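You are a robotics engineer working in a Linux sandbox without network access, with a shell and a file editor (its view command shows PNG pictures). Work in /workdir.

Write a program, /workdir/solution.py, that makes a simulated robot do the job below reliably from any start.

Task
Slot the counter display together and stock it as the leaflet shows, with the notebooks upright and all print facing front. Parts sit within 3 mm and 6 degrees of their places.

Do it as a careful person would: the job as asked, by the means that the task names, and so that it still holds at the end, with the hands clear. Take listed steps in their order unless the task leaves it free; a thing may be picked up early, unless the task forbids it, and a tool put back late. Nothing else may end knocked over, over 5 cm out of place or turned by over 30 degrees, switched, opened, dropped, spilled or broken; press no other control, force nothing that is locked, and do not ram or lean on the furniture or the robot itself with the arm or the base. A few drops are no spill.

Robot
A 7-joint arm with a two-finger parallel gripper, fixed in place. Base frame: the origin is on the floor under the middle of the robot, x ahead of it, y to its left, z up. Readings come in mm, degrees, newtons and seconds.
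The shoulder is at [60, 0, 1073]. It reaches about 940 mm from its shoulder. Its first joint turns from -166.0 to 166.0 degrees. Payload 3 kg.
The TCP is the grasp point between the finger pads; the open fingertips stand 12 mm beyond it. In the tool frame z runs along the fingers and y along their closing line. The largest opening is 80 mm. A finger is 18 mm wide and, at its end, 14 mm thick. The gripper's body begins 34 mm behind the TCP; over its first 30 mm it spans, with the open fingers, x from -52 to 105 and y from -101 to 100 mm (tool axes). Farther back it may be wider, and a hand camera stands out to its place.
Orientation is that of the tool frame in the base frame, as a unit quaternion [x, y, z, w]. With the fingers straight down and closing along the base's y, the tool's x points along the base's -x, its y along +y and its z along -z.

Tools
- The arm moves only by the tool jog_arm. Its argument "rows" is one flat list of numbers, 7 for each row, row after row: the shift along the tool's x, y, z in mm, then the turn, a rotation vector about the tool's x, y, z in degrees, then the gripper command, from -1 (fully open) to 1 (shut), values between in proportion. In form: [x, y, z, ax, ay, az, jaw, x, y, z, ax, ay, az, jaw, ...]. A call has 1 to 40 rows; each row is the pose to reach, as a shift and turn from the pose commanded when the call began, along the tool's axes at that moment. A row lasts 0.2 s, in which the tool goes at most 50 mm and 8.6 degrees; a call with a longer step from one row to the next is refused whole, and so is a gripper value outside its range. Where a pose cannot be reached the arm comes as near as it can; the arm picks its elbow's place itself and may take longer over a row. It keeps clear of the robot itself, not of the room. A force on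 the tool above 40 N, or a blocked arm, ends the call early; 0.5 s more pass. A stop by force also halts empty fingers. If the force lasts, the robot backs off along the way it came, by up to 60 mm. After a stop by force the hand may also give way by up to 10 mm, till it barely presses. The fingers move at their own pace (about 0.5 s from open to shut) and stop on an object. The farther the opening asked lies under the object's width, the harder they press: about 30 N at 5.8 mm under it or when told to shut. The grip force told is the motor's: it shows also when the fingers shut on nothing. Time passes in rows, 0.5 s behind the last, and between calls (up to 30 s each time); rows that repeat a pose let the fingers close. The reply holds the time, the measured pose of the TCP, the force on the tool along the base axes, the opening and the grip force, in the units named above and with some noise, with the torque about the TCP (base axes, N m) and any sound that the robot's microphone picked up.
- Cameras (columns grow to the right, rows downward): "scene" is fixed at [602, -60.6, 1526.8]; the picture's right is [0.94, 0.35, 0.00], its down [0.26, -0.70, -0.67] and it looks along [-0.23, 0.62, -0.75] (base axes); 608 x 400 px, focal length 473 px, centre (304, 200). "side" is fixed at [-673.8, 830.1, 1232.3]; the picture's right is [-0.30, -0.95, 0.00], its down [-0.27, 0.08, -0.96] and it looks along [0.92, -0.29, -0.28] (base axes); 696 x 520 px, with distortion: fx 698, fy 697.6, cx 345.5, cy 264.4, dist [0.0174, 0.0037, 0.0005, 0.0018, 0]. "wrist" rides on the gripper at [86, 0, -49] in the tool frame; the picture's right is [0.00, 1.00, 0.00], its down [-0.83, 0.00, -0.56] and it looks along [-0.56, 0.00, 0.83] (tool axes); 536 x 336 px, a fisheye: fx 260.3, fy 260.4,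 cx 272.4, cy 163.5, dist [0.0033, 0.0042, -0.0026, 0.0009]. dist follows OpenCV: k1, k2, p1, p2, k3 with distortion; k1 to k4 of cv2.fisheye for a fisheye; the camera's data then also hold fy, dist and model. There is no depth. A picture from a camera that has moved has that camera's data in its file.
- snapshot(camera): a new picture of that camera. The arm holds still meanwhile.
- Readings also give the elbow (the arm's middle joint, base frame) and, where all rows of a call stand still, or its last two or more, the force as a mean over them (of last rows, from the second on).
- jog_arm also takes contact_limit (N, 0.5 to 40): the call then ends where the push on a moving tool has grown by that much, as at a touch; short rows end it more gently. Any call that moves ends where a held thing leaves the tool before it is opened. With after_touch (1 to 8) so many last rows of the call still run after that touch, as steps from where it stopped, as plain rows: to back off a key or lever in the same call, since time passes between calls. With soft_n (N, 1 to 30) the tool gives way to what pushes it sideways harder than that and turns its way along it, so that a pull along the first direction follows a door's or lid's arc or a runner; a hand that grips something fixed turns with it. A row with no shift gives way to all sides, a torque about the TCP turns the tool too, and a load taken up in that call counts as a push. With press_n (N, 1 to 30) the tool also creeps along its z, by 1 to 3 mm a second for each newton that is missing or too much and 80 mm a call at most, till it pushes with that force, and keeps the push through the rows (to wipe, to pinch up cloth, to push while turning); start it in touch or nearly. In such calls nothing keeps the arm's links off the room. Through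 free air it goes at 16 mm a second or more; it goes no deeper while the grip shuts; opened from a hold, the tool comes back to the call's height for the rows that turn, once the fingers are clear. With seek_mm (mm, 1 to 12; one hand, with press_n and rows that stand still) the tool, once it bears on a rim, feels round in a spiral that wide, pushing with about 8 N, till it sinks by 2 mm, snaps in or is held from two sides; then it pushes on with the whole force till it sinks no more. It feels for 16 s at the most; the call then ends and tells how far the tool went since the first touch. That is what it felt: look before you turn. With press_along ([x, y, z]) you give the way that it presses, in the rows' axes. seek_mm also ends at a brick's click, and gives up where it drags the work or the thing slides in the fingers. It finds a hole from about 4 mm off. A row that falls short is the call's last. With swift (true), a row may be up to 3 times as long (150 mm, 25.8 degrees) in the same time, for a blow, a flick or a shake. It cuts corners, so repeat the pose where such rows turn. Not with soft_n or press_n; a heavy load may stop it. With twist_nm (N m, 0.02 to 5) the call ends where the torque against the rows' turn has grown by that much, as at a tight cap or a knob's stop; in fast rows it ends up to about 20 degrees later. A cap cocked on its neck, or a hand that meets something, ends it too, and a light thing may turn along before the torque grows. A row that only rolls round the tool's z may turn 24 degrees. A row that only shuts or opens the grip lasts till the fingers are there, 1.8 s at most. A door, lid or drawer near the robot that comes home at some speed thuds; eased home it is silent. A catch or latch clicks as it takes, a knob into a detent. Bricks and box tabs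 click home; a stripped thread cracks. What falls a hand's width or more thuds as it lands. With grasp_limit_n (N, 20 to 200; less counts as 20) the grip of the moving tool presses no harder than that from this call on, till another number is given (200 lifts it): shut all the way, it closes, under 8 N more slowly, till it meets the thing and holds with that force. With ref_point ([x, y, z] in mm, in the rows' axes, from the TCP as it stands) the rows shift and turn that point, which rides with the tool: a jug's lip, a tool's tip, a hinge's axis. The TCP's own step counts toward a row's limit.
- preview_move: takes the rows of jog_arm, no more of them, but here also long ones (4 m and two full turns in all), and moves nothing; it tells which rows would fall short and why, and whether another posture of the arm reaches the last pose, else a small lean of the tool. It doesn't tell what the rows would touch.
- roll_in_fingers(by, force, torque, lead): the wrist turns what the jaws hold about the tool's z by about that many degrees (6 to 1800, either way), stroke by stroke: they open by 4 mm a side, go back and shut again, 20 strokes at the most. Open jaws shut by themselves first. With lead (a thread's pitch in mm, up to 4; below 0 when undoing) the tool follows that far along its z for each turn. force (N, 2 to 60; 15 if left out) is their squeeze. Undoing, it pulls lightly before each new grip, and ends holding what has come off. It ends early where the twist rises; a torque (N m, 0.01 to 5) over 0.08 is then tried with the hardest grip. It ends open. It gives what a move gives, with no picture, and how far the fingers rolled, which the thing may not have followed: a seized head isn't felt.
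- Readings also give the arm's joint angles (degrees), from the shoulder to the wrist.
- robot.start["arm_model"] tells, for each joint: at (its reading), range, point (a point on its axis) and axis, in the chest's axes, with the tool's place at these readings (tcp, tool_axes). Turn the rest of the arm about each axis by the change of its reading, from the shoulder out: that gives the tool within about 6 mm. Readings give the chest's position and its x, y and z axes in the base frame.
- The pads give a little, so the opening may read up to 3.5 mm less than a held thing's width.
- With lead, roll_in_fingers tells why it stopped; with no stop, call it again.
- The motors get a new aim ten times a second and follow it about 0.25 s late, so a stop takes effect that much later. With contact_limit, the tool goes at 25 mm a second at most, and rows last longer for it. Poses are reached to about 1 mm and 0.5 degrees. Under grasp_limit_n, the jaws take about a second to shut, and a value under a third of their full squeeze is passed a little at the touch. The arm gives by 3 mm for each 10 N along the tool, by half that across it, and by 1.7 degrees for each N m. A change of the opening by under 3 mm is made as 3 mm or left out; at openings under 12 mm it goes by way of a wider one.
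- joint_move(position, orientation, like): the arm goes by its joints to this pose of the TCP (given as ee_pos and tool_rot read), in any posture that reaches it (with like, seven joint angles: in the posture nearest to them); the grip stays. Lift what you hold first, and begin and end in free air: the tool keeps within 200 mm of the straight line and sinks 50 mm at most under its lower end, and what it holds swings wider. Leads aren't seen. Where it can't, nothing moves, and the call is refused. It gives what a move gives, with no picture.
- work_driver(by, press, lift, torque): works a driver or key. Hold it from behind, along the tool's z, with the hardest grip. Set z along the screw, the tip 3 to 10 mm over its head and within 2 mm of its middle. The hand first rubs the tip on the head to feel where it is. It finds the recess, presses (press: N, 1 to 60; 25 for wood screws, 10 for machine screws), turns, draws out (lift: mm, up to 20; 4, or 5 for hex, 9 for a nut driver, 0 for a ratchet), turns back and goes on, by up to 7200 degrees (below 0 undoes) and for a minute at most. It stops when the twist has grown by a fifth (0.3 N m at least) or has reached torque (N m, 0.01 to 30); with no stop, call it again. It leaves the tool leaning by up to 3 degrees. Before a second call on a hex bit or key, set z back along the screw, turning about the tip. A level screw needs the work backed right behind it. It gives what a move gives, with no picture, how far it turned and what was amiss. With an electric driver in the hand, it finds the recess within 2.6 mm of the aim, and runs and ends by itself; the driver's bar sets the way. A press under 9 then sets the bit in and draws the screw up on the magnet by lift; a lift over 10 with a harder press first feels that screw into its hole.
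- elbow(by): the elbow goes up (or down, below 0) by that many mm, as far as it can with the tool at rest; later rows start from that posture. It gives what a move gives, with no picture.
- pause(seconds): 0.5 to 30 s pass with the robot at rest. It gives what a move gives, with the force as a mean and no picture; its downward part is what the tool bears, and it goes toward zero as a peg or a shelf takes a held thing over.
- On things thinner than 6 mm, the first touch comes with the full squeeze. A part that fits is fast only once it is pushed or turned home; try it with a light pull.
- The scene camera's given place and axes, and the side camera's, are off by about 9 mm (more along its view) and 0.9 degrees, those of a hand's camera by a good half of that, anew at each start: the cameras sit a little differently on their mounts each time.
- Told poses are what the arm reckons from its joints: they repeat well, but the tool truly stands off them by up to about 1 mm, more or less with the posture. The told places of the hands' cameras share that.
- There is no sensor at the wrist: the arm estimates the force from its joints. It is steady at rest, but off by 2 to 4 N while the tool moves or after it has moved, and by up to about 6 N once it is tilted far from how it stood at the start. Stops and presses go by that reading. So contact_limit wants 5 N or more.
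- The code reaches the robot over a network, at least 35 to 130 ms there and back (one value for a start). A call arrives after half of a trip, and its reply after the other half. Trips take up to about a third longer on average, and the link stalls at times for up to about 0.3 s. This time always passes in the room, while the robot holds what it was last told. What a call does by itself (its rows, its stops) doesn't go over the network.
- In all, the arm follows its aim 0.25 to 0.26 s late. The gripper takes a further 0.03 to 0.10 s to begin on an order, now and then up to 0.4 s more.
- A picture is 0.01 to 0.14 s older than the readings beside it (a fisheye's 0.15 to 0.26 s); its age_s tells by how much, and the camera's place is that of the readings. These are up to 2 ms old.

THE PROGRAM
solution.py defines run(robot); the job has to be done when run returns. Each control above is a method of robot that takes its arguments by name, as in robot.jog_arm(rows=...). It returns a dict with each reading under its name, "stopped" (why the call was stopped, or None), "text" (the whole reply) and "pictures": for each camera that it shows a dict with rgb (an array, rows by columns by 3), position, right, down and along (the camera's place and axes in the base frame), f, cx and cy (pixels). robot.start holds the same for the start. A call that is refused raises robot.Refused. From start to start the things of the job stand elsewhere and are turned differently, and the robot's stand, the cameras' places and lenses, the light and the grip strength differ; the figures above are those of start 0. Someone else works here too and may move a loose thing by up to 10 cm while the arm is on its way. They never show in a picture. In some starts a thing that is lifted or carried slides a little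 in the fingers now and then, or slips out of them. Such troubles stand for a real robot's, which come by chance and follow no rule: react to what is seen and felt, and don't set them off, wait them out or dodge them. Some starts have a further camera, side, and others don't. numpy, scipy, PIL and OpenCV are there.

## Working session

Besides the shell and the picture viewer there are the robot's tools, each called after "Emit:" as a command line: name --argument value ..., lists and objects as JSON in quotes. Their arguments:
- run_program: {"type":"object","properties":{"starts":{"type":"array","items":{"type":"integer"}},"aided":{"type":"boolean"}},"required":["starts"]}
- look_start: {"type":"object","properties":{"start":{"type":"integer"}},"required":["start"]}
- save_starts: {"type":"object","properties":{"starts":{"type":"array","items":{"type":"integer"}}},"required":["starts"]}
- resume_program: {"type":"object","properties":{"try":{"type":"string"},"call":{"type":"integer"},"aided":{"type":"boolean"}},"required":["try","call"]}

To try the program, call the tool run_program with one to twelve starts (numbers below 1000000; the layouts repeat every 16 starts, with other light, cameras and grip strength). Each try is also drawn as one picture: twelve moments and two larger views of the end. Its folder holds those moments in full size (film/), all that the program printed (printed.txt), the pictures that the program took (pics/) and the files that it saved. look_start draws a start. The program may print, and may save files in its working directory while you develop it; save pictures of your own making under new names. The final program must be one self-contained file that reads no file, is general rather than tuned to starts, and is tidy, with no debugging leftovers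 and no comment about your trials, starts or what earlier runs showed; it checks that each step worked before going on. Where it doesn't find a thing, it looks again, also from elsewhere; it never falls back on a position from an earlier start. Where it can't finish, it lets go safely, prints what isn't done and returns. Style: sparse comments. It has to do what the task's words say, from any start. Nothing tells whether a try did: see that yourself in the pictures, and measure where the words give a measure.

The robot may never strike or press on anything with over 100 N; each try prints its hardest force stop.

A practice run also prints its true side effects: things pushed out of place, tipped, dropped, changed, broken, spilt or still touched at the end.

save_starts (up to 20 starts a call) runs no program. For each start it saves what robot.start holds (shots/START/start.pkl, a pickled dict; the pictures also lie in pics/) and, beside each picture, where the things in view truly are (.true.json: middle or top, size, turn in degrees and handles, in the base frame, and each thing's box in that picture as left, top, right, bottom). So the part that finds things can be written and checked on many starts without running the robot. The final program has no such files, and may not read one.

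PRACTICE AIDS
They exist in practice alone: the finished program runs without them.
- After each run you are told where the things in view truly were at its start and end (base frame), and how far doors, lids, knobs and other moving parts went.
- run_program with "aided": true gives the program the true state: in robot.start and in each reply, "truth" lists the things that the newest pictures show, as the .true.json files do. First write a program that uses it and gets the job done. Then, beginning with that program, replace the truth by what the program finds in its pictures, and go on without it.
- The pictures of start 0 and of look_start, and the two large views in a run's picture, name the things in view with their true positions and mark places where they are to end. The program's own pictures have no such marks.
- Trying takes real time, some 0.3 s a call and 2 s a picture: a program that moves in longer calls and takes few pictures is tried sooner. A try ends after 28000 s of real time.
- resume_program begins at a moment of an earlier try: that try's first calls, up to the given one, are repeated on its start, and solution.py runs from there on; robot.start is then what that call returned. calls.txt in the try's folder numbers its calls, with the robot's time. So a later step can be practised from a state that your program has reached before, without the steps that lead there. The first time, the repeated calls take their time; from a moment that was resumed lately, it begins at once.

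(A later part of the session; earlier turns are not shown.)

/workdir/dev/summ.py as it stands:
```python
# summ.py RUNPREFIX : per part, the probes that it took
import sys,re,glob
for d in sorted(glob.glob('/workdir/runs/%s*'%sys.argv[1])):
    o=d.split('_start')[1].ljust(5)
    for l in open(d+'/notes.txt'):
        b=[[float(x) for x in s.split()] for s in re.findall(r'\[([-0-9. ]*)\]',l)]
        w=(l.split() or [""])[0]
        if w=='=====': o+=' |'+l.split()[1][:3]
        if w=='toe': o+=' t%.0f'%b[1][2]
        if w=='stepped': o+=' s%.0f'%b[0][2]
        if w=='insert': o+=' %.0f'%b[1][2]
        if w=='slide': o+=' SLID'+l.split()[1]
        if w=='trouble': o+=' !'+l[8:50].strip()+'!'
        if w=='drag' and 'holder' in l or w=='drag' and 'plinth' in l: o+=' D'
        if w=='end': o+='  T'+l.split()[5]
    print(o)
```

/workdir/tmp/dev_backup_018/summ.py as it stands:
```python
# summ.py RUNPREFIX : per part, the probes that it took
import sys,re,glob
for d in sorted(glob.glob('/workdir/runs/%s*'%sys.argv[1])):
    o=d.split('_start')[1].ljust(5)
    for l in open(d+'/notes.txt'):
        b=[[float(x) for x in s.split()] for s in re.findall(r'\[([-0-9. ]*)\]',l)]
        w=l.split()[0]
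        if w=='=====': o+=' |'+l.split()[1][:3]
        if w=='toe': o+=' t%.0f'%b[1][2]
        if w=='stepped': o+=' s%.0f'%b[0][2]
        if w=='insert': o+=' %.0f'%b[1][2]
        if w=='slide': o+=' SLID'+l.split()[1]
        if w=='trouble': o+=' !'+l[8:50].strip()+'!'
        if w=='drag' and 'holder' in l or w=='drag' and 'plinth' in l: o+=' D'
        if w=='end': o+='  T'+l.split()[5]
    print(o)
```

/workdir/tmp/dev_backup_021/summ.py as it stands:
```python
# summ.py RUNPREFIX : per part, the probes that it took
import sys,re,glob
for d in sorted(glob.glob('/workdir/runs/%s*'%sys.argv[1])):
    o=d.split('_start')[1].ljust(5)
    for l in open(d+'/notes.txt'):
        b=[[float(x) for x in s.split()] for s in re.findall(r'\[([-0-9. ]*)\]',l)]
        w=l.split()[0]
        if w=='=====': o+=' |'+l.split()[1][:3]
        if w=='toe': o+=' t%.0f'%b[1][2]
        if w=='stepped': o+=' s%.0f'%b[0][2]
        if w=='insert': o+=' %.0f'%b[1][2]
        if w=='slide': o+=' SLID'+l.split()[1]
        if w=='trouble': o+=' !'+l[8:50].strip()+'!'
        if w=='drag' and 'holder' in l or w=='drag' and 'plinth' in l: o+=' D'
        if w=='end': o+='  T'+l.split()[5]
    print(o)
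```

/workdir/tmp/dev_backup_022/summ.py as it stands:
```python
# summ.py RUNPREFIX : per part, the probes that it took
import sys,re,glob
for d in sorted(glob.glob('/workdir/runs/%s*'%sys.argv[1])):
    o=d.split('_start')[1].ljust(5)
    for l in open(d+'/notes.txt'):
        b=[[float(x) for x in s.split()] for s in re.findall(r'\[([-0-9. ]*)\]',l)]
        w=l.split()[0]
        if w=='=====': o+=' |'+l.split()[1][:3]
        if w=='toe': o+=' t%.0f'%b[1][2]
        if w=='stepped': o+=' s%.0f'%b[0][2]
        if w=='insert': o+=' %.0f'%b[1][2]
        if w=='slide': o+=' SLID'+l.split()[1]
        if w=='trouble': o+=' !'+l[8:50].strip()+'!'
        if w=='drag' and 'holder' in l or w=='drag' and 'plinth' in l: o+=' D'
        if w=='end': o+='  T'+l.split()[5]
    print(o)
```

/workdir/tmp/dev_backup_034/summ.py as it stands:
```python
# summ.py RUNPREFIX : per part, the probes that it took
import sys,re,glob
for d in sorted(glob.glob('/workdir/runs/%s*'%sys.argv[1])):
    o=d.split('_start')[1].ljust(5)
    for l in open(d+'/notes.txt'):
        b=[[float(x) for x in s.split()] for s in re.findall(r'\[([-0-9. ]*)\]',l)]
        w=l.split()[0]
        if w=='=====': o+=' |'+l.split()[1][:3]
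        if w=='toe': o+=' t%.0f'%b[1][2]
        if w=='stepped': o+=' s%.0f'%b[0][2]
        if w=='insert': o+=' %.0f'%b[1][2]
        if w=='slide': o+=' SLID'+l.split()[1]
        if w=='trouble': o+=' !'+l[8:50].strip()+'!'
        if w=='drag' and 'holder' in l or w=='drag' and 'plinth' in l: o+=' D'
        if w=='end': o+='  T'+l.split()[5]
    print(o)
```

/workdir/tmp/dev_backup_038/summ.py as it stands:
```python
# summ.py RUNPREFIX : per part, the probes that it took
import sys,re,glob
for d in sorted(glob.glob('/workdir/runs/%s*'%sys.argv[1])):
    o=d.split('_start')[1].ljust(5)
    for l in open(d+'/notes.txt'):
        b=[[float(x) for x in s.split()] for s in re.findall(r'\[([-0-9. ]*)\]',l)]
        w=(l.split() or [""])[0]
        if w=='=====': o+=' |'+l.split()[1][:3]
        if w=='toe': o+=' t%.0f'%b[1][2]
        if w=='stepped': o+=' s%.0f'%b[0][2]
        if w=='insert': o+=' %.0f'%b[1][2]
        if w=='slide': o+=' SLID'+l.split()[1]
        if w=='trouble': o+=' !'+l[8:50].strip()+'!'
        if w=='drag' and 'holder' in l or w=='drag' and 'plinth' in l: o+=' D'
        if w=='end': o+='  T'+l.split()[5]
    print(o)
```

Emit:
run_program --starts '[124,125,126,127,128,129,130,131,132,133,134,135]' --aided true

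```text
start 124: the program ran to its end; ended at 1060 s after 427 calls; force stops 0; side effects: none; picture: runs/038_start124/film.png
truly, at the start (base frame, mm): display plinth middle [557.0, 563.0, 766.0], turned 135.0 degrees; side board middle [595.0, 185.0, 807.0], turned -33.0 degrees; side board middle [692.0, 122.0, 807.0], turned -33.0 degrees; low cross board middle [229.0, 640.0, 772.0], turned -57.0 degrees; medium cross board middle [276.0, 670.0, 785.0], turned -57.0 degrees; tall cross board middle [326.0, 702.0, 798.0], turned -57.0 degrees; divider middle [673.0, 200.0, 800.0], turned -33.0 degrees; display notebook middle [790.0, 273.0, 811.0], turned -33.0 degrees; display notebook middle [659.0, 281.0, 811.0], turned -33.0 degrees; display notebook middle [754.0, 219.0, 811.0], turned -33.0 degrees; display notebook middle [694.0, 335.0, 811.0], turned -33.0 degrees; header sign middle [378.0, 735.0, 870.0], turned -57.0 degrees; book holder middle [693.0, 229.0, 752.0], turned -33.0 degrees
truly, at the end (base frame, mm): display plinth middle [520.0, 454.0, 766.0], turned 138.0 degrees; side board middle [596.0, 403.0, 807.0], turned -132.0 degrees; side board middle [462.0, 523.0, 807.0], turned -132.0 degrees; low cross board middle [540.0, 476.0, 786.0], turned -42.0 degrees; medium cross board middle [529.0, 463.0, 799.0], turned -42.0 degrees; tall cross board middle [518.0, 451.0, 812.0], turned -42.0 degrees; divider middle [529.0, 464.0, 835.0], turned -132.0 degrees; display notebook middle [569.0, 439.0, 825.0], turned 138.0 degrees; display notebook middle [501.0, 500.0, 825.0], turned 138.0 degrees; display notebook middle [557.0, 428.0, 855.0], turned 138.0 degrees; display notebook middle [490.0, 487.0, 855.0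], turned 138.0 degrees; header sign middle [500.0, 431.0, 870.0], turned 138.0 degrees; board holder middle [305.0, 688.0, 760.0], turned -57.0 degrees
header end 427 calls 90 pictures 1059.50 s; real 1347.43 cpu 182.49

start 125: the program ran to its end; ended at 995 s after 425 calls; force stops 0; side effects: none; picture: runs/038_start125/film.png
truly, at the start (base frame, mm): display plinth middle [374.0, 469.0, 766.0], turned 132.0 degrees; side board middle [546.0, 205.0, 807.0], turned -14.0 degrees; side board middle [659.0, 178.0, 807.0], turned -14.0 degrees; low cross board middle [105.0, 691.0, 772.0], turned -55.0 degrees; medium cross board middle [150.0, 722.0, 785.0], turned -55.0 degrees; tall cross board middle [200.0, 756.0, 798.0], turned -55.0 degrees; divider middle [616.0, 245.0, 800.0], turned -14.0 degrees; display notebook middle [701.0, 353.0, 811.0], turned -14.0 degrees; display notebook middle [575.0, 317.0, 811.0], turned -14.0 degrees; display notebook middle [685.0, 289.0, 811.0], turned -14.0 degrees; display notebook middle [590.0, 380.0, 811.0], turned -14.0 degrees; header sign middle [250.0, 791.0, 870.0], turned -55.0 degrees; board holder middle [179.0, 742.0, 760.0], turned -55.0 degrees
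truly, at the end (base frame, mm): display plinth middle [373.0, 469.0, 766.0], turned 132.0 degrees; side board middle [444.0, 409.0, 807.0], turned -138.0 degrees; side board middle [324.0, 544.0, 807.0], turned -138.0 degrees; low cross board middle [396.0, 488.0, 786.0], turned 132.0 degrees; medium cross board middle [383.0, 477.0, 799.0], turned 132.0 degrees; tall cross board middle [371.0, 466.0, 812.0], turned -48.0 degrees; divider middle [383.0, 477.0, 835.0], turned -138.0 degrees; display notebook middle [419.0, 450.0, 825.0], turned 131.0 degrees; display notebook middle [361.0, 515.0, 825.0], turned 132.0 degrees; display notebook middle [407.0, 439.0, 855.0], turned 131.0 degrees; display notebook middle [348.0, 504.0, 855.0], turned 132.0 degrees; header sign middle [355.0, 452.0, 870.0], turned 132.0 degrees; board holder middle [179.0, 742.0, 760.0], turned -56.0 degrees
truly, parts that move: light switch rocker turns from -7 (shut) to 7 (open) degrees: 7 at the start, 7 to 7 on the way, 7 at the end
header end 425 calls 88 pictures 994.50 s; real 1244.56 cpu 132.70

start 126: the program ran to its end; ended at 632 s after 274 calls; force stops 0; side effects: none; picture: runs/038_start126/film.png
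truly, at the start (base frame, mm): display plinth middle [322.0, 447.0, 766.0], turned -139.0 degrees; side board middle [404.0, 233.0, 807.0], turned -34.0 degrees; side board middle [500.0, 168.0, 807.0], turned -34.0 degrees; low cross board middle [124.0, 641.0, 772.0], turned -50.0 degrees; medium cross board middle [166.0, 676.0, 785.0], turned -50.0 degrees; tall cross board middle [212.0, 715.0, 798.0], turned -50.0 degrees; divider middle [482.0, 246.0, 800.0], turned -34.0 degrees; display notebook middle [600.0, 318.0, 811.0], turned -34.0 degrees; display notebook middle [469.0, 328.0, 811.0], turned -34.0 degrees; display notebook middle [563.0, 264.0, 811.0], turned -34.0 degrees; display notebook middle [505.0, 382.0, 811.0], turned -34.0 degrees; header sign middle [259.0, 755.0, 870.0], turned -50.0 degrees; book holder middle [502.0, 275.0, 752.0], turned -34.0 degrees
truly, at the end (base frame, mm): display plinth middle [345.0, 421.0, 766.0], turned -153.0 degrees; side board middle [419.0, 474.0, 807.0], turned -63.0 degrees; side board middle [259.0, 391.0, 807.0], turned -63.0 degrees; low cross board middle [331.0, 448.0, 786.0], turned -153.0 degrees; medium cross board middle [339.0, 433.0, 799.0], turned 27.0 degrees; tall cross board middle [347.0, 418.0, 812.0], turned 27.0 degrees; divider middle [339.0, 433.0, 835.0], turned -62.0 degrees; display notebook middle [539.0, 488.0, 744.0], turned -9.0 degrees; display notebook middle [295.0, 419.0, 825.0], turned -153.0 degrees; display notebook middle [564.0, 262.0, 811.0], turned -34.0 degrees; display notebook middle [505.0, 377.0, 812.0], turned -35.0 degrees; header sign middle [232.0, 719.0, 870.0], turned -49.0 degrees; board holder middle [166.0, 663.0, 760.0], turned -49.0 degrees
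Stopped: the red notebook has fallen where the fingers cannot take it
Not done: red notebook, blue notebook, black notebook, header
red notebook end 274 calls 61 pictures 632.40 s; real 974.58 cpu 172.77

start 127: the program ran to its end; ended at 1455 s after 605 calls; force stops 0; side effects: none; picture: runs/038_start127/film.png
truly, at the start (base frame, mm): display plinth middle [347.0, 524.0, 766.0], turned -139.0 degrees; side board middle [395.0, 344.0, 807.0], turned -57.0 degrees; side board middle [459.0, 247.0, 807.0], turned -57.0 degrees; low cross board middle [73.0, 724.0, 772.0], turned -42.0 degrees; medium cross board middle [110.0, 765.0, 785.0], turned -42.0 degrees; tall cross board middle [150.0, 810.0, 798.0], turned -42.0 degrees; divider middle [473.0, 326.0, 800.0], turned -57.0 degrees; display notebook middle [609.0, 347.0, 811.0], turned -57.0 degrees; display notebook middle [492.0, 406.0, 811.0], turned -57.0 degrees; display notebook middle [554.0, 311.0, 811.0], turned -57.0 degrees; display notebook middle [546.0, 442.0, 811.0], turned -57.0 degrees; header sign middle [191.0, 855.0, 870.0], turned -42.0 degrees
truly, at the end (base frame, mm): display plinth middle [347.0, 524.0, 766.0], turned -139.0 degrees; side board middle [407.0, 593.0, 807.0], turned -49.0 degrees; side board middle [271.0, 475.0, 807.0], turned -49.0 degrees; low cross board middle [328.0, 547.0, 786.0], turned -139.0 degrees; medium cross board middle [339.0, 534.0, 799.0], turned -139.0 degrees; tall cross board middle [350.0, 521.0, 812.0], turned 41.0 degrees; divider middle [338.0, 534.0, 834.0], turned -49.0 degrees; display notebook middle [368.0, 570.0, 825.0], turned -139.0 degrees; display notebook middle [299.0, 511.0, 825.0],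 turned -139.0 degrees; display notebook middle [378.0, 557.0, 855.0], turned -139.0 degrees; display notebook middle [309.0, 498.0, 855.0], turned -139.0 degrees; header sign middle [363.0, 505.0, 870.0], turned -139.0 degrees; board holder middle [135.0, 792.0, 760.0], turned -42.0 degrees
header end 605 calls 133 pictures 1455.00 s; real 1652.50 cpu 149.73

start 128: the program ran to its end; ended at 621 s after 267 calls; force stops 0; side effects: none; picture: runs/038_start128/film.png
truly, at the start (base frame, mm): display plinth middle [444.0, 518.0, 766.0], turned 45.0 degrees; side board middle [485.0, 350.0, 807.0], turned -66.0 degrees; side board middle [533.0, 244.0, 807.0], turned -66.0 degrees; low cross board middle [279.0, 619.0, 772.0], turned -16.0 degrees; medium cross board middle [294.0, 672.0, 785.0], turned -16.0 degrees; tall cross board middle [311.0, 730.0, 798.0], turned -16.0 degrees; divider middle [559.0, 319.0, 800.0], turned -66.0 degrees; display notebook middle [697.0, 318.0, 811.0], turned -66.0 degrees; display notebook middle [591.0, 396.0, 811.0], turned -66.0 degrees; display notebook middle [637.0, 292.0, 811.0], turned -66.0 degrees; display notebook middle [650.0, 422.0, 811.0], turned -66.0 degrees; header sign middle [328.0, 789.0, 870.0], turned -16.0 degrees; book holder middle [591.0, 333.0, 752.0], turned -66.0 degrees
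truly, at the end (base frame, mm): display plinth middle [441.0, 516.0, 766.0], turned 44.0 degrees; side board middle [386.0, 444.0, 807.0], turned 135.0 degrees; side board middle [529.0, 242.0, 807.0], turned -67.0 degrees; low cross board middle [279.0, 619.0, 772.0], turned -16.0 degrees; medium cross board middle [294.0, 672.0, 785.0], turned -16.0 degrees; tall cross board middle [311.0, 730.0, 798.0], turned -16.0 degrees; divider middle [559.0, 318.0, 800.0], turned -67.0 degrees; display notebook middle [696.0, 317.0, 811.0], turned -66.0 degrees; display notebook middle [593.0, 394.0, 811.0], turned -66.0 degrees; display notebook middle [637.0, 290.0, 811.0], turned -66.0 degrees; display notebook middle [652.0, 420.0, 811.0], turned -67.0 degrees; header sign middle [328.0, 789.0, 870.0], turned -16.0 degrees; book holder middle [592.0, 332.0, 752.0], turned -67.0 degrees
Stopped: the fingers met something at the side board
Not done: side board, low cross board, medium cross board, tall cross board, divider, green notebook, red notebook, blue notebook, black notebook, header
side board end 267 calls 66 pictures 620.50 s; real 909.53 cpu 255.03

start 129: the program ran to its end; ended at 1158 s after 477 calls; force stops 0; side effects: none; picture: runs/038_start129/film.png
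truly, at the start (base frame, mm): display plinth middle [445.0, 381.0, 766.0], turned 32.0 degrees; side board middle [495.0, 183.0, 807.0], turned -54.0 degrees; side board middle [563.0, 89.0, 807.0], turned -54.0 degrees; low cross board middle [120.0, 580.0, 772.0], turned -56.0 degrees; medium cross board middle [165.0, 611.0, 785.0], turned -56.0 degrees; tall cross board middle [215.0, 645.0, 798.0], turned -56.0 degrees; divider middle [573.0, 168.0, 800.0], turned -54.0 degrees; display notebook middle [708.0, 195.0, 811.0], turned -54.0 degrees; display notebook middle [589.0, 249.0, 811.0], turned -54.0 degrees; display notebook middle [656.0, 157.0, 811.0], turned -54.0 degrees; display notebook middle [642.0, 287.0, 811.0], turned -54.0 degrees; header sign middle [266.0, 679.0, 870.0], turned -56.0 degrees; board holder middle [194.0, 631.0, 760.0], turned -56.0 degrees
truly, at the end (base frame, mm): display plinth middle [445.0, 381.0, 766.0], turned 32.0 degrees; side board middle [374.0, 321.0, 807.0], turned 122.0 degrees; side board middle [526.0, 417.0, 807.0], turned 122.0 degrees; low cross board middle [460.0, 355.0, 786.0], turned -148.0 degrees; medium cross board middle [451.0, 370.0, 799.0], turned 32.0 degrees; tall cross board middle [442.0, 384.0, 812.0], turned 32.0 degrees; divider middle [451.0, 370.0, 834.0], turned 122.0 degrees; display notebook middle [418.0, 338.0, 825.0], turned 33.0 degrees; display notebook middle [494.0, 387.0, 825.0], turned 34.0 degrees; display notebook middle [410.0, 353.0, 855.0], turned 32.0 degrees; display notebook middle [637.0, -3.0, 744.0], turned 29.0 degrees; header sign middle [267.0, 680.0, 870.0], turned -56.0 degrees; book holder middle [540.0, 218.0, 752.0], turned -54.0 degrees; leaflet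 middle [625.0, 674.0, 873.0], turned -46.0 degrees
Stopped: the black notebook has fallen where the fingers cannot take it
Not done: black notebook, header
black notebook end 477 calls 107 pictures 1157.90 s; real 1433.46 cpu 259.99

start 130: the program ran to its end; ended at 237 s after 103 calls; force stops 0; side effects: display side0 on the floor; picture: runs/038_start130/film.png
truly, at the start (base frame, mm): display plinth middle [665.0, 171.0, 766.0], turned -77.0 degrees; side board middle [576.0, -45.0, 807.0], turned -106.0 degrees; side board middle [544.0, -157.0, 807.0], turned -106.0 degrees; low cross board middle [612.0, 435.0, 772.0], turned -94.0 degrees; medium cross board middle [667.0, 431.0, 785.0], turned -94.0 degrees; tall cross board middle [727.0, 427.0, 798.0], turned -94.0 degrees; divider middle [613.0, -116.0, 800.0], turned -106.0 degrees; display notebook middle [717.0, -206.0, 811.0], turned -106.0 degrees; display notebook middle [686.0, -78.0, 811.0], turned -106.0 degrees; display notebook middle [655.0, -188.0, 811.0], turned -106.0 degrees; display notebook middle [749.0, -96.0, 811.0], turned -106.0 degrees; header sign middle [788.0, 422.0, 870.0], turned -94.0 degrees; book holder middle [647.0, -126.0, 752.0], turned -106.0 degrees
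truly, at the end (base frame, mm): display plinth middle [665.0, 171.0, 766.0], turned -77.0 degrees; side board middle [496.0, -136.0, 2.0], turned -20.0 degrees; side board middle [544.0, -157.0, 807.0], turned -106.0 degrees; low cross board middle [612.0, 435.0, 772.0], turned -94.0 degrees; medium cross board middle [667.0, 431.0, 785.0], turned -94.0 degrees; tall cross board middle [727.0, 427.0, 798.0], turned -94.0 degrees; divider middle [613.0, -116.0, 800.0], turned -106.0 degrees; display notebook middle [717.0, -206.0, 811.0], turned -106.0 degrees; display notebook middle [686.0, -78.0, 811.0], turned -106.0 degrees; display notebook middle [655.0, -188.0, 811.0], turned -106.0 degrees; display notebook middle [749.0, -96.0, 811.0], turned -106.0 degrees; header sign middle [788.0, 422.0, 870.0], turned -94.0 degrees; leaflet middle [1038.0, 202.0, 873.0], turned -97.0 degrees; board holder middle [702.0, 428.0, 760.0], turned -94.0 degrees
Stopped: the side board has fallen and is nowhere to be seen
Not done: side board, side board, low cross board, medium cross board, tall cross board, divider, green notebook, red notebook, blue notebook, black notebook, header
side board end 103 calls 29 pictures 236.80 s; real 235.81 cpu 54.61

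start 131: the program ran to its end; ended at 1551 s after 659 calls; force stops 0; side effects: none; picture: runs/038_start131/film.png
truly, at the start (base frame, mm): display plinth middle [556.0, 527.0, 766.0], turned 120.0 degrees; side board middle [618.0, 272.0, 807.0], turned -42.0 degrees; side board middle [704.0, 194.0, 807.0], turned -42.0 degrees; low cross board middle [289.0, 637.0, 772.0], turned -16.0 degrees; medium cross board middle [304.0, 690.0, 785.0], turned -16.0 degrees; tall cross board middle [320.0, 747.0, 798.0], turned -16.0 degrees; divider middle [698.0, 273.0, 800.0], turned -42.0 degrees; display notebook middle [825.0, 327.0, 811.0], turned -42.0 degrees; display notebook middle [697.0, 356.0, 811.0], turned -42.0 degrees; display notebook middle [781.0, 279.0, 811.0], turned -42.0 degrees; display notebook middle [740.0, 404.0, 811.0], turned -42.0 degrees; header sign middle [337.0, 807.0, 870.0], turned -16.0 degrees; book holder middle [722.0, 299.0, 752.0], turned -42.0 degrees
truly, at the end (base frame, mm): display plinth middle [538.0, 509.0, 766.0], turned 120.0 degrees; side board middle [595.0, 438.0, 807.0], turned -150.0 degrees; side board middle [504.0, 594.0, 807.0], turned -150.0 degrees; low cross board middle [564.0, 524.0, 786.0], turned -60.0 degrees; medium cross board middle [549.0, 516.0, 799.0], turned -60.0 degrees; tall cross board middle [534.0, 508.0, 812.0], turned -60.0 degrees; divider middle [550.0, 516.0, 834.0], turned -151.0 degrees; display notebook middle [578.0, 482.0, 825.0], turned 120.0 degrees; display notebook middle [534.0, 558.0, 825.0], turned 121.0 degrees; display notebook middle [565.0, 473.0, 855.0], turned 120.0 degrees; display notebook middle [520.0, 548.0, 855.0], turned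 121.0 degrees; header sign middle [513.0, 495.0, 870.0], turned 120.0 degrees; book holder middle [723.0, 299.0, 752.0], turned -42.0 degrees
header end 659 calls 141 pictures 1551.20 s; real 1771.68 cpu 155.90

start 132: the program ran to its end; ended at 1100 s after 488 calls; force stops 0; side effects: none; picture: runs/038_start132/film.png
truly, at the start (base frame, mm): display plinth middle [352.0, 520.0, 766.0], turned -138.0 degrees; side board middle [506.0, 305.0, 807.0], turned -53.0 degrees; side board middle [576.0, 213.0, 807.0], turned -53.0 degrees; low cross board middle [83.0, 663.0, 772.0], turned -50.0 degrees; medium cross board middle [125.0, 698.0, 785.0], turned -50.0 degrees; tall cross board middle [171.0, 736.0, 798.0], turned -50.0 degrees; divider middle [585.0, 292.0, 800.0], turned -53.0 degrees; display notebook middle [719.0, 322.0, 811.0], turned -53.0 degrees; display notebook middle [599.0, 374.0, 811.0], turned -53.0 degrees; display notebook middle [668.0, 283.0, 811.0], turned -53.0 degrees; display notebook middle [651.0, 413.0, 811.0], turned -53.0 degrees; header sign middle [219.0, 776.0, 870.0], turned -50.0 degrees; book holder middle [613.0, 313.0, 752.0], turned -53.0 degrees
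truly, at the end (base frame, mm): display plinth middle [385.0, 480.0, 766.0], turned -130.0 degrees; side board middle [434.0, 558.0, 807.0], turned -40.0 degrees; side board middle [318.0, 420.0, 807.0], turned -40.0 degrees; low cross board middle [363.0, 499.0, 786.0], turned -130.0 degrees; medium cross board middle [376.0, 488.0, 799.0], turned -130.0 degrees; tall cross board middle [389.0, 477.0, 812.0], turned -130.0 degrees; divider middle [376.0, 488.0, 834.0], turned -40.0 degrees; display notebook middle [396.0, 528.0, 825.0], turned -130.0 degrees; display notebook middle [339.0, 460.0, 825.0], turned -130.0 degrees; display notebook middle [410.0, 517.0, 855.0], turned -130.0 degrees; display notebook middle [495.0, 212.0, 749.0], turned 177.0 degrees; header sign middle [227.0, 751.0, 870.0], turned -51.0 degrees; book holder middle [682.0, 230.0, 752.0], turned -32.0 degrees
Stopped: the arm fell short
Not done: black notebook, header
black notebook end 488 calls 106 pictures 1100.00 s; real 1297.05 cpu 164.83

start 133: the program ran to its end; ended at 1553 s after 695 calls; force stops 0; side effects: none; picture: runs/038_start133/film.png
truly, at the start (base frame, mm): display plinth middle [433.0, 454.0, 766.0], turned -129.0 degrees; side board middle [475.0, 165.0, 807.0], turned -45.0 degrees; side board middle [557.0, 84.0, 807.0], turned -45.0 degrees; low cross board middle [155.0, 600.0, 772.0], turned -9.0 degrees; medium cross board middle [164.0, 655.0, 785.0], turned -9.0 degrees; tall cross board middle [173.0, 714.0, 798.0], turned -9.0 degrees; divider middle [555.0, 163.0, 800.0], turned -45.0 degrees; display notebook middle [683.0, 212.0, 811.0], turned -45.0 degrees; display notebook middle [557.0, 246.0, 811.0],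 turned -45.0 degrees; display notebook middle [637.0, 166.0, 811.0], turned -45.0 degrees; display notebook middle [602.0, 292.0, 811.0], turned -45.0 degrees; header sign middle [183.0, 775.0, 870.0], turned -9.0 degrees; book holder middle [579.0, 188.0, 752.0], turned -45.0 degrees
truly, at the end (base frame, mm): display plinth middle [433.0, 453.0, 766.0], turned -129.0 degrees; side board middle [479.0, 530.0, 807.0], turned -39.0 degrees; side board middle [364.0, 391.0, 807.0], turned -39.0 degrees; low cross board middle [409.0, 472.0, 786.0], turned 50.0 degrees; medium cross board middle [422.0, 461.0, 799.0], turned 50.0 degrees; tall cross board middle [435.0, 450.0, 812.0], turned 50.0 degrees; divider middle [422.0, 461.0, 834.0], turned -39.0 degrees; display notebook middle [443.0, 499.0, 825.0], turned -129.0 degrees; display notebook middle [387.0, 432.0, 825.0], turned -129.0 degrees; display notebook middle [458.0, 491.0, 855.0], turned -129.0 degrees; display notebook middle [401.0, 421.0, 855.0], turned -130.0 degrees; header sign middle [455.0, 435.0, 870.0], turned -129.0 degrees; leaflet middle [598.0, 735.0, 873.0], turned -47.0 degrees
header end 695 calls 141 pictures 1552.80 s; real 1833.02 cpu 122.09

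start 134: the program ran to its end; ended at 1035 s after 473 calls; force stops 0; side effects: none; picture: runs/038_start134/film.png
truly, at the start (base frame, mm): display plinth middle [435.0, 553.0, 766.0], turned -97.0 degrees; side board middle [528.0, 344.0, 807.0], turned -40.0 degrees; side board middle [617.0, 270.0, 807.0], turned -40.0 degrees; low cross board middle [184.0, 687.0, 772.0], turned -29.0 degrees; medium cross board middle [211.0, 735.0, 785.0], turned -29.0 degrees; tall cross board middle [240.0, 788.0, 798.0], turned -29.0 degrees; divider middle [608.0, 349.0, 800.0], turned -40.0 degrees; display notebook middle [731.0, 409.0, 811.0], turned -40.0 degrees; display notebook middle [602.0, 432.0, 811.0], turned -40.0 degrees; display notebook middle [690.0, 359.0, 811.0], turned -40.0 degrees; display notebook middle [644.0, 482.0, 811.0], turned -40.0 degrees; header sign middle [269.0, 841.0, 870.0], turned -29.0 degrees
truly, at the end (base frame, mm): display plinth middle [421.0, 533.0, 766.0], turned -97.0 degrees; side board middle [419.0, 624.0, 807.0], turned -7.0 degrees; side board middle [397.0, 445.0, 807.0], turned -7.0 degrees; low cross board middle [391.0, 537.0, 786.0], turned -97.0 degrees; medium cross board middle [407.0, 535.0, 799.0], turned -97.0 degrees; tall cross board middle [424.0, 533.0, 812.0], turned -97.0 degrees; divider middle [407.0, 535.0, 834.0], turned -7.0 degrees; display notebook middle [406.0, 581.0, 825.0], turned -97.0 degrees; display notebook middle [393.0, 491.0, 825.0], turned -97.0 degrees; display notebook middle [422.0, 578.0, 855.0], turned -97.0 degrees; display notebook middle [411.0, 488.0, 855.0], turned -97.0 degrees; header sign middle [451.0, 529.0, 870.0], turned -97.0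 degrees; board holder middle [229.0, 766.0, 760.0], turned -28.0 degrees
header end 473 calls 98 pictures 1035.30 s; real 1268.03 cpu 90.94

start 135: the program ran to its end; ended at 431 s after 183 calls; force stops 0; side effects: none; picture: runs/038_start135/film.png
truly, at the start (base frame, mm): display plinth middle [448.0, 466.0, 766.0], turned 36.0 degrees; side board middle [541.0, 271.0, 807.0], turned -30.0 degrees; side board middle [642.0, 213.0, 807.0], turned -30.0 degrees; low cross board middle [160.0, 683.0, 772.0], turned -70.0 degrees; medium cross board middle [211.0, 702.0, 785.0], turned -70.0 degrees; tall cross board middle [268.0, 723.0, 798.0], turned -70.0 degrees; divider middle [619.0, 290.0, 800.0], turned -30.0 degrees; display notebook middle [730.0, 370.0, 811.0], turned -30.0 degrees; display notebook middle [599.0, 370.0, 811.0], turned -30.0 degrees; display notebook middle [698.0, 314.0, 811.0], turned -30.0 degrees; display notebook middle [631.0, 427.0, 811.0], turned -30.0 degrees; header sign middle [326.0, 744.0, 870.0], turned -70.0 degrees; board holder middle [244.0, 714.0, 760.0], turned -70.0 degrees
truly, at the end (base frame, mm): display plinth middle [448.0, 466.0, 766.0], turned 36.0 degrees; side board middle [382.0, 402.0, 807.0], turned 126.0 degrees; side board middle [527.0, 507.0, 807.0], turned 126.0 degrees; low cross board middle [465.0, 441.0, 786.0], turned -144.0 degrees; medium cross board middle [455.0, 455.0, 799.0], turned -144.0 degrees; tall cross board middle [289.0, 610.0, 771.0], turned -20.0 degrees; divider middle [619.0, 290.0, 800.0], turned -30.0 degrees; display notebook middle [730.0, 370.0, 811.0], turned -30.0 degrees; display notebook middle [599.0, 370.0, 811.0], turned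 -30.0 degrees; display notebook middle [698.0, 314.0, 811.0], turned -30.0 degrees; display notebook middle [631.0, 427.0, 811.0], turned -30.0 degrees; header sign middle [287.0, 724.0, 870.0], turned -70.0 degrees; board holder middle [205.0, 694.0, 760.0], turned -70.0 degrees
Stopped: the tall cross board has fallen where the fingers cannot take it
Not done: tall cross board, divider, green notebook, red notebook, blue notebook, black notebook, header
tall cross board end 183 calls 40 pictures 430.60 s; real 626.86 cpu 103.60
```

```bash
cd /workdir/dev; ls; wc -l p*.py; ls /workdir; python summ.py 038 2>&1 | tail -120
```

```text
all8.sh
build.py
ed.py
fits.pkl
hooks.txt
k1.py
layouts.txt
lib.py
mkres.py
o1.txt
o2.txt
p1_geo.py
p2_vis.py
p3_find.py
p3_loose.py
p4_arm.py
p5_job.py
p6_rescue.py
p7_run.py
resume.txt
s14.pkl
s14b.pkl
show.py
summ.py
t1.py
t10.py
t11.py
t12.py
t13.py
t14.py
t15.py
t16.py
t17.py
t2.py
t20.py
t21.py
t22.py
t23.py
t24.py
t25.py
t26.py
t27.py
t28.py
t29.py
t3.py
t30.py
t31.py
t32.py
t33.py
t34.py
t35.py
t36.py
t4.py
t40.py
t41.py
t42.py
t43.py
t44.py
t5.py
t6.py
t7.py
t8.py
t9.py
top.py
x1.txt
x2.txt
x3.txt
x4.txt
x5.txt
x6.txt
x7.txt
x8.txt
x8a.txt
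x8b.txt
x9.txt
   312 p1_geo.py
   197 p2_vis.py
   137 p3_find.py
   235 p3_loose.py
   227 p4_arm.py
   570 p5_job.py
   498 p6_rescue.py
    62 p7_run.py
  2238 total
dev
pics
runs
shots
solution.py
start0
tmp
124   |sid !the side board has slipped out of the fing! |sid t6 1 |sid D t7 0 |low !the low cross board has slipped out of the! |low SLID0.70 s35 -1 |med s60 -0 |tal D !moved? plinth! 1 |div 0 |gre -1 |red 0 |blu -1 |bla !the black notebook has slipped out of the! |bla 0 |hea 1 D  T1059.50
125   |sid t6 0 |sid !the side board has slipped out of the fing! |sid t13 t5 1 |low s35 -0 |med s60 0 |tal D 0 |div 1 |gre !the green notebook has slipped out of the! |gre -1 |red !the red notebook has slipped out of the fi! |red 1 |blu 0 |bla -1 |hea D 2 D  T994.50
126   |sid t7 0 |sid t5 -0 |low s35 20 20 -0 |med s60 0 |tal D !moved? plinth! 1 |div 0 |gre 1 |red !the red notebook has slipped out of the fi! |red  T632.40
127   |sid t7 0 |sid t6 1 |low !the low cross board has slipped out of the! |low SLID-0.27 s34 21 21 0 |med s60 -0 |tal !the tall cross board has slipped out of th! |tal SLID0.70 0 |div 16 0 |gre -1 |red !the red notebook has slipped out of the fi! |red t9 -1 -0 |blu 0 |bla -0 |hea D 2 D !moved? board holder! !moved? board holder! !moved? board holder!  T1455.00
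128   |sid !the side board has slipped out of the fing! |sid !the side board has slipped out of the fing! |sid t9 9 -3 t6 1 |sid !the fingers met something at the side boar! |sid !the fingers met something at the side boar! |sid !the fingers met something at the side boar! |sid !the fingers met something at the side boar! |sid !the fingers met something at the side boar! |sid !the fingers met something at the side boar! |sid !the fingers met something at the side boar! |sid !the fingers met something at the side boar! |sid !the fingers met something at the side boar! |sid !the fingers met something at the side boar!  T620.50
129   |sid t13 t6 -1 |sid t6 0 |low s34 2 |med s60 -1 |tal 1 |div !the divider has slipped out of the fingers! |div -1 |gre -0 |red -0 |blu -0 |bla !the black notebook has slipped out of the! |bla D !stopped in row 20: the held thing left the! |bla !stopped in row 10: the held thing left the! |bla  T1157.90
130   |sid !the side board has slipped out of the fing! |sid  T236.80
131   |sid D t6 1 |sid t8 1 |low !the low cross board has slipped out of the! |low s34 -1 |med !there is no clear way down! |med t9 -0 !there is no clear way down! |med t8 0 s60 -1 |tal D !the tall cross board has slipped out of th! |tal t10 8 -4 0 |div !the divider has slipped out of the fingers! |div -0 |gre -0 |red D 0 |blu -1 |bla -1 |hea D -0 D D  T1551.20
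132   |sid t7 1 |sid t6 1 |low s35 0 |med s60 -0 |tal D !moved? plinth! 2 |div 0 |gre -1 |red -0 |blu 0 |bla !the black notebook has slipped out of the! |bla D !the arm fell short! |bla !the arm fell short! |bla !the arm fell short! |bla !the arm fell short! |bla !the arm fell short! |bla !the arm fell short! |bla !the arm fell short! |bla !the arm fell short! |bla !the arm fell short!  T1100.00
133   |sid SLID23.04 !the side board has slid in the fingers! |sid SLID-0.59 t9 1 t7 1 |sid !the side board has slipped out of the fing! |sid SLID-3.75 t8 3 t6 0 |low s34 -0 |med s60 0 |tal !moved? plinth! 1 |div -0 |gre !the green notebook has slipped out of the! |gre t10 5 5 5 5 5 5 5 5 5 5 5 5 5 5 5 3 0 |red 71 71 71 71 71 71 71 71 69 71 71 69 69 71 69 45 29 |blu 0 |bla !the black notebook has slipped out of the! |bla -0 |hea D 1  T1552.80
134   |sid D t7 0 |sid !the side board has slipped out of the fing! |sid SLID23.03 !the side board has slid in the fingers! |sid SLID2.87 t9 1 t6 0 |low s36 -0 |med !the medium cross board has slipped out of! |med s59 0 |tal 1 |div 16 -0 |gre !the green notebook has slipped out of the! |gre 0 |red 72 74 -0 |blu -0 |bla 0 |hea D 14 14 14 14 14 0 D  T1035.30
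135   |sid t6 0 |sid t7 1 |low s34 -0 |med s60 -0 |tal D !the tall cross board has slipped out of th! |tal  T430.60
```

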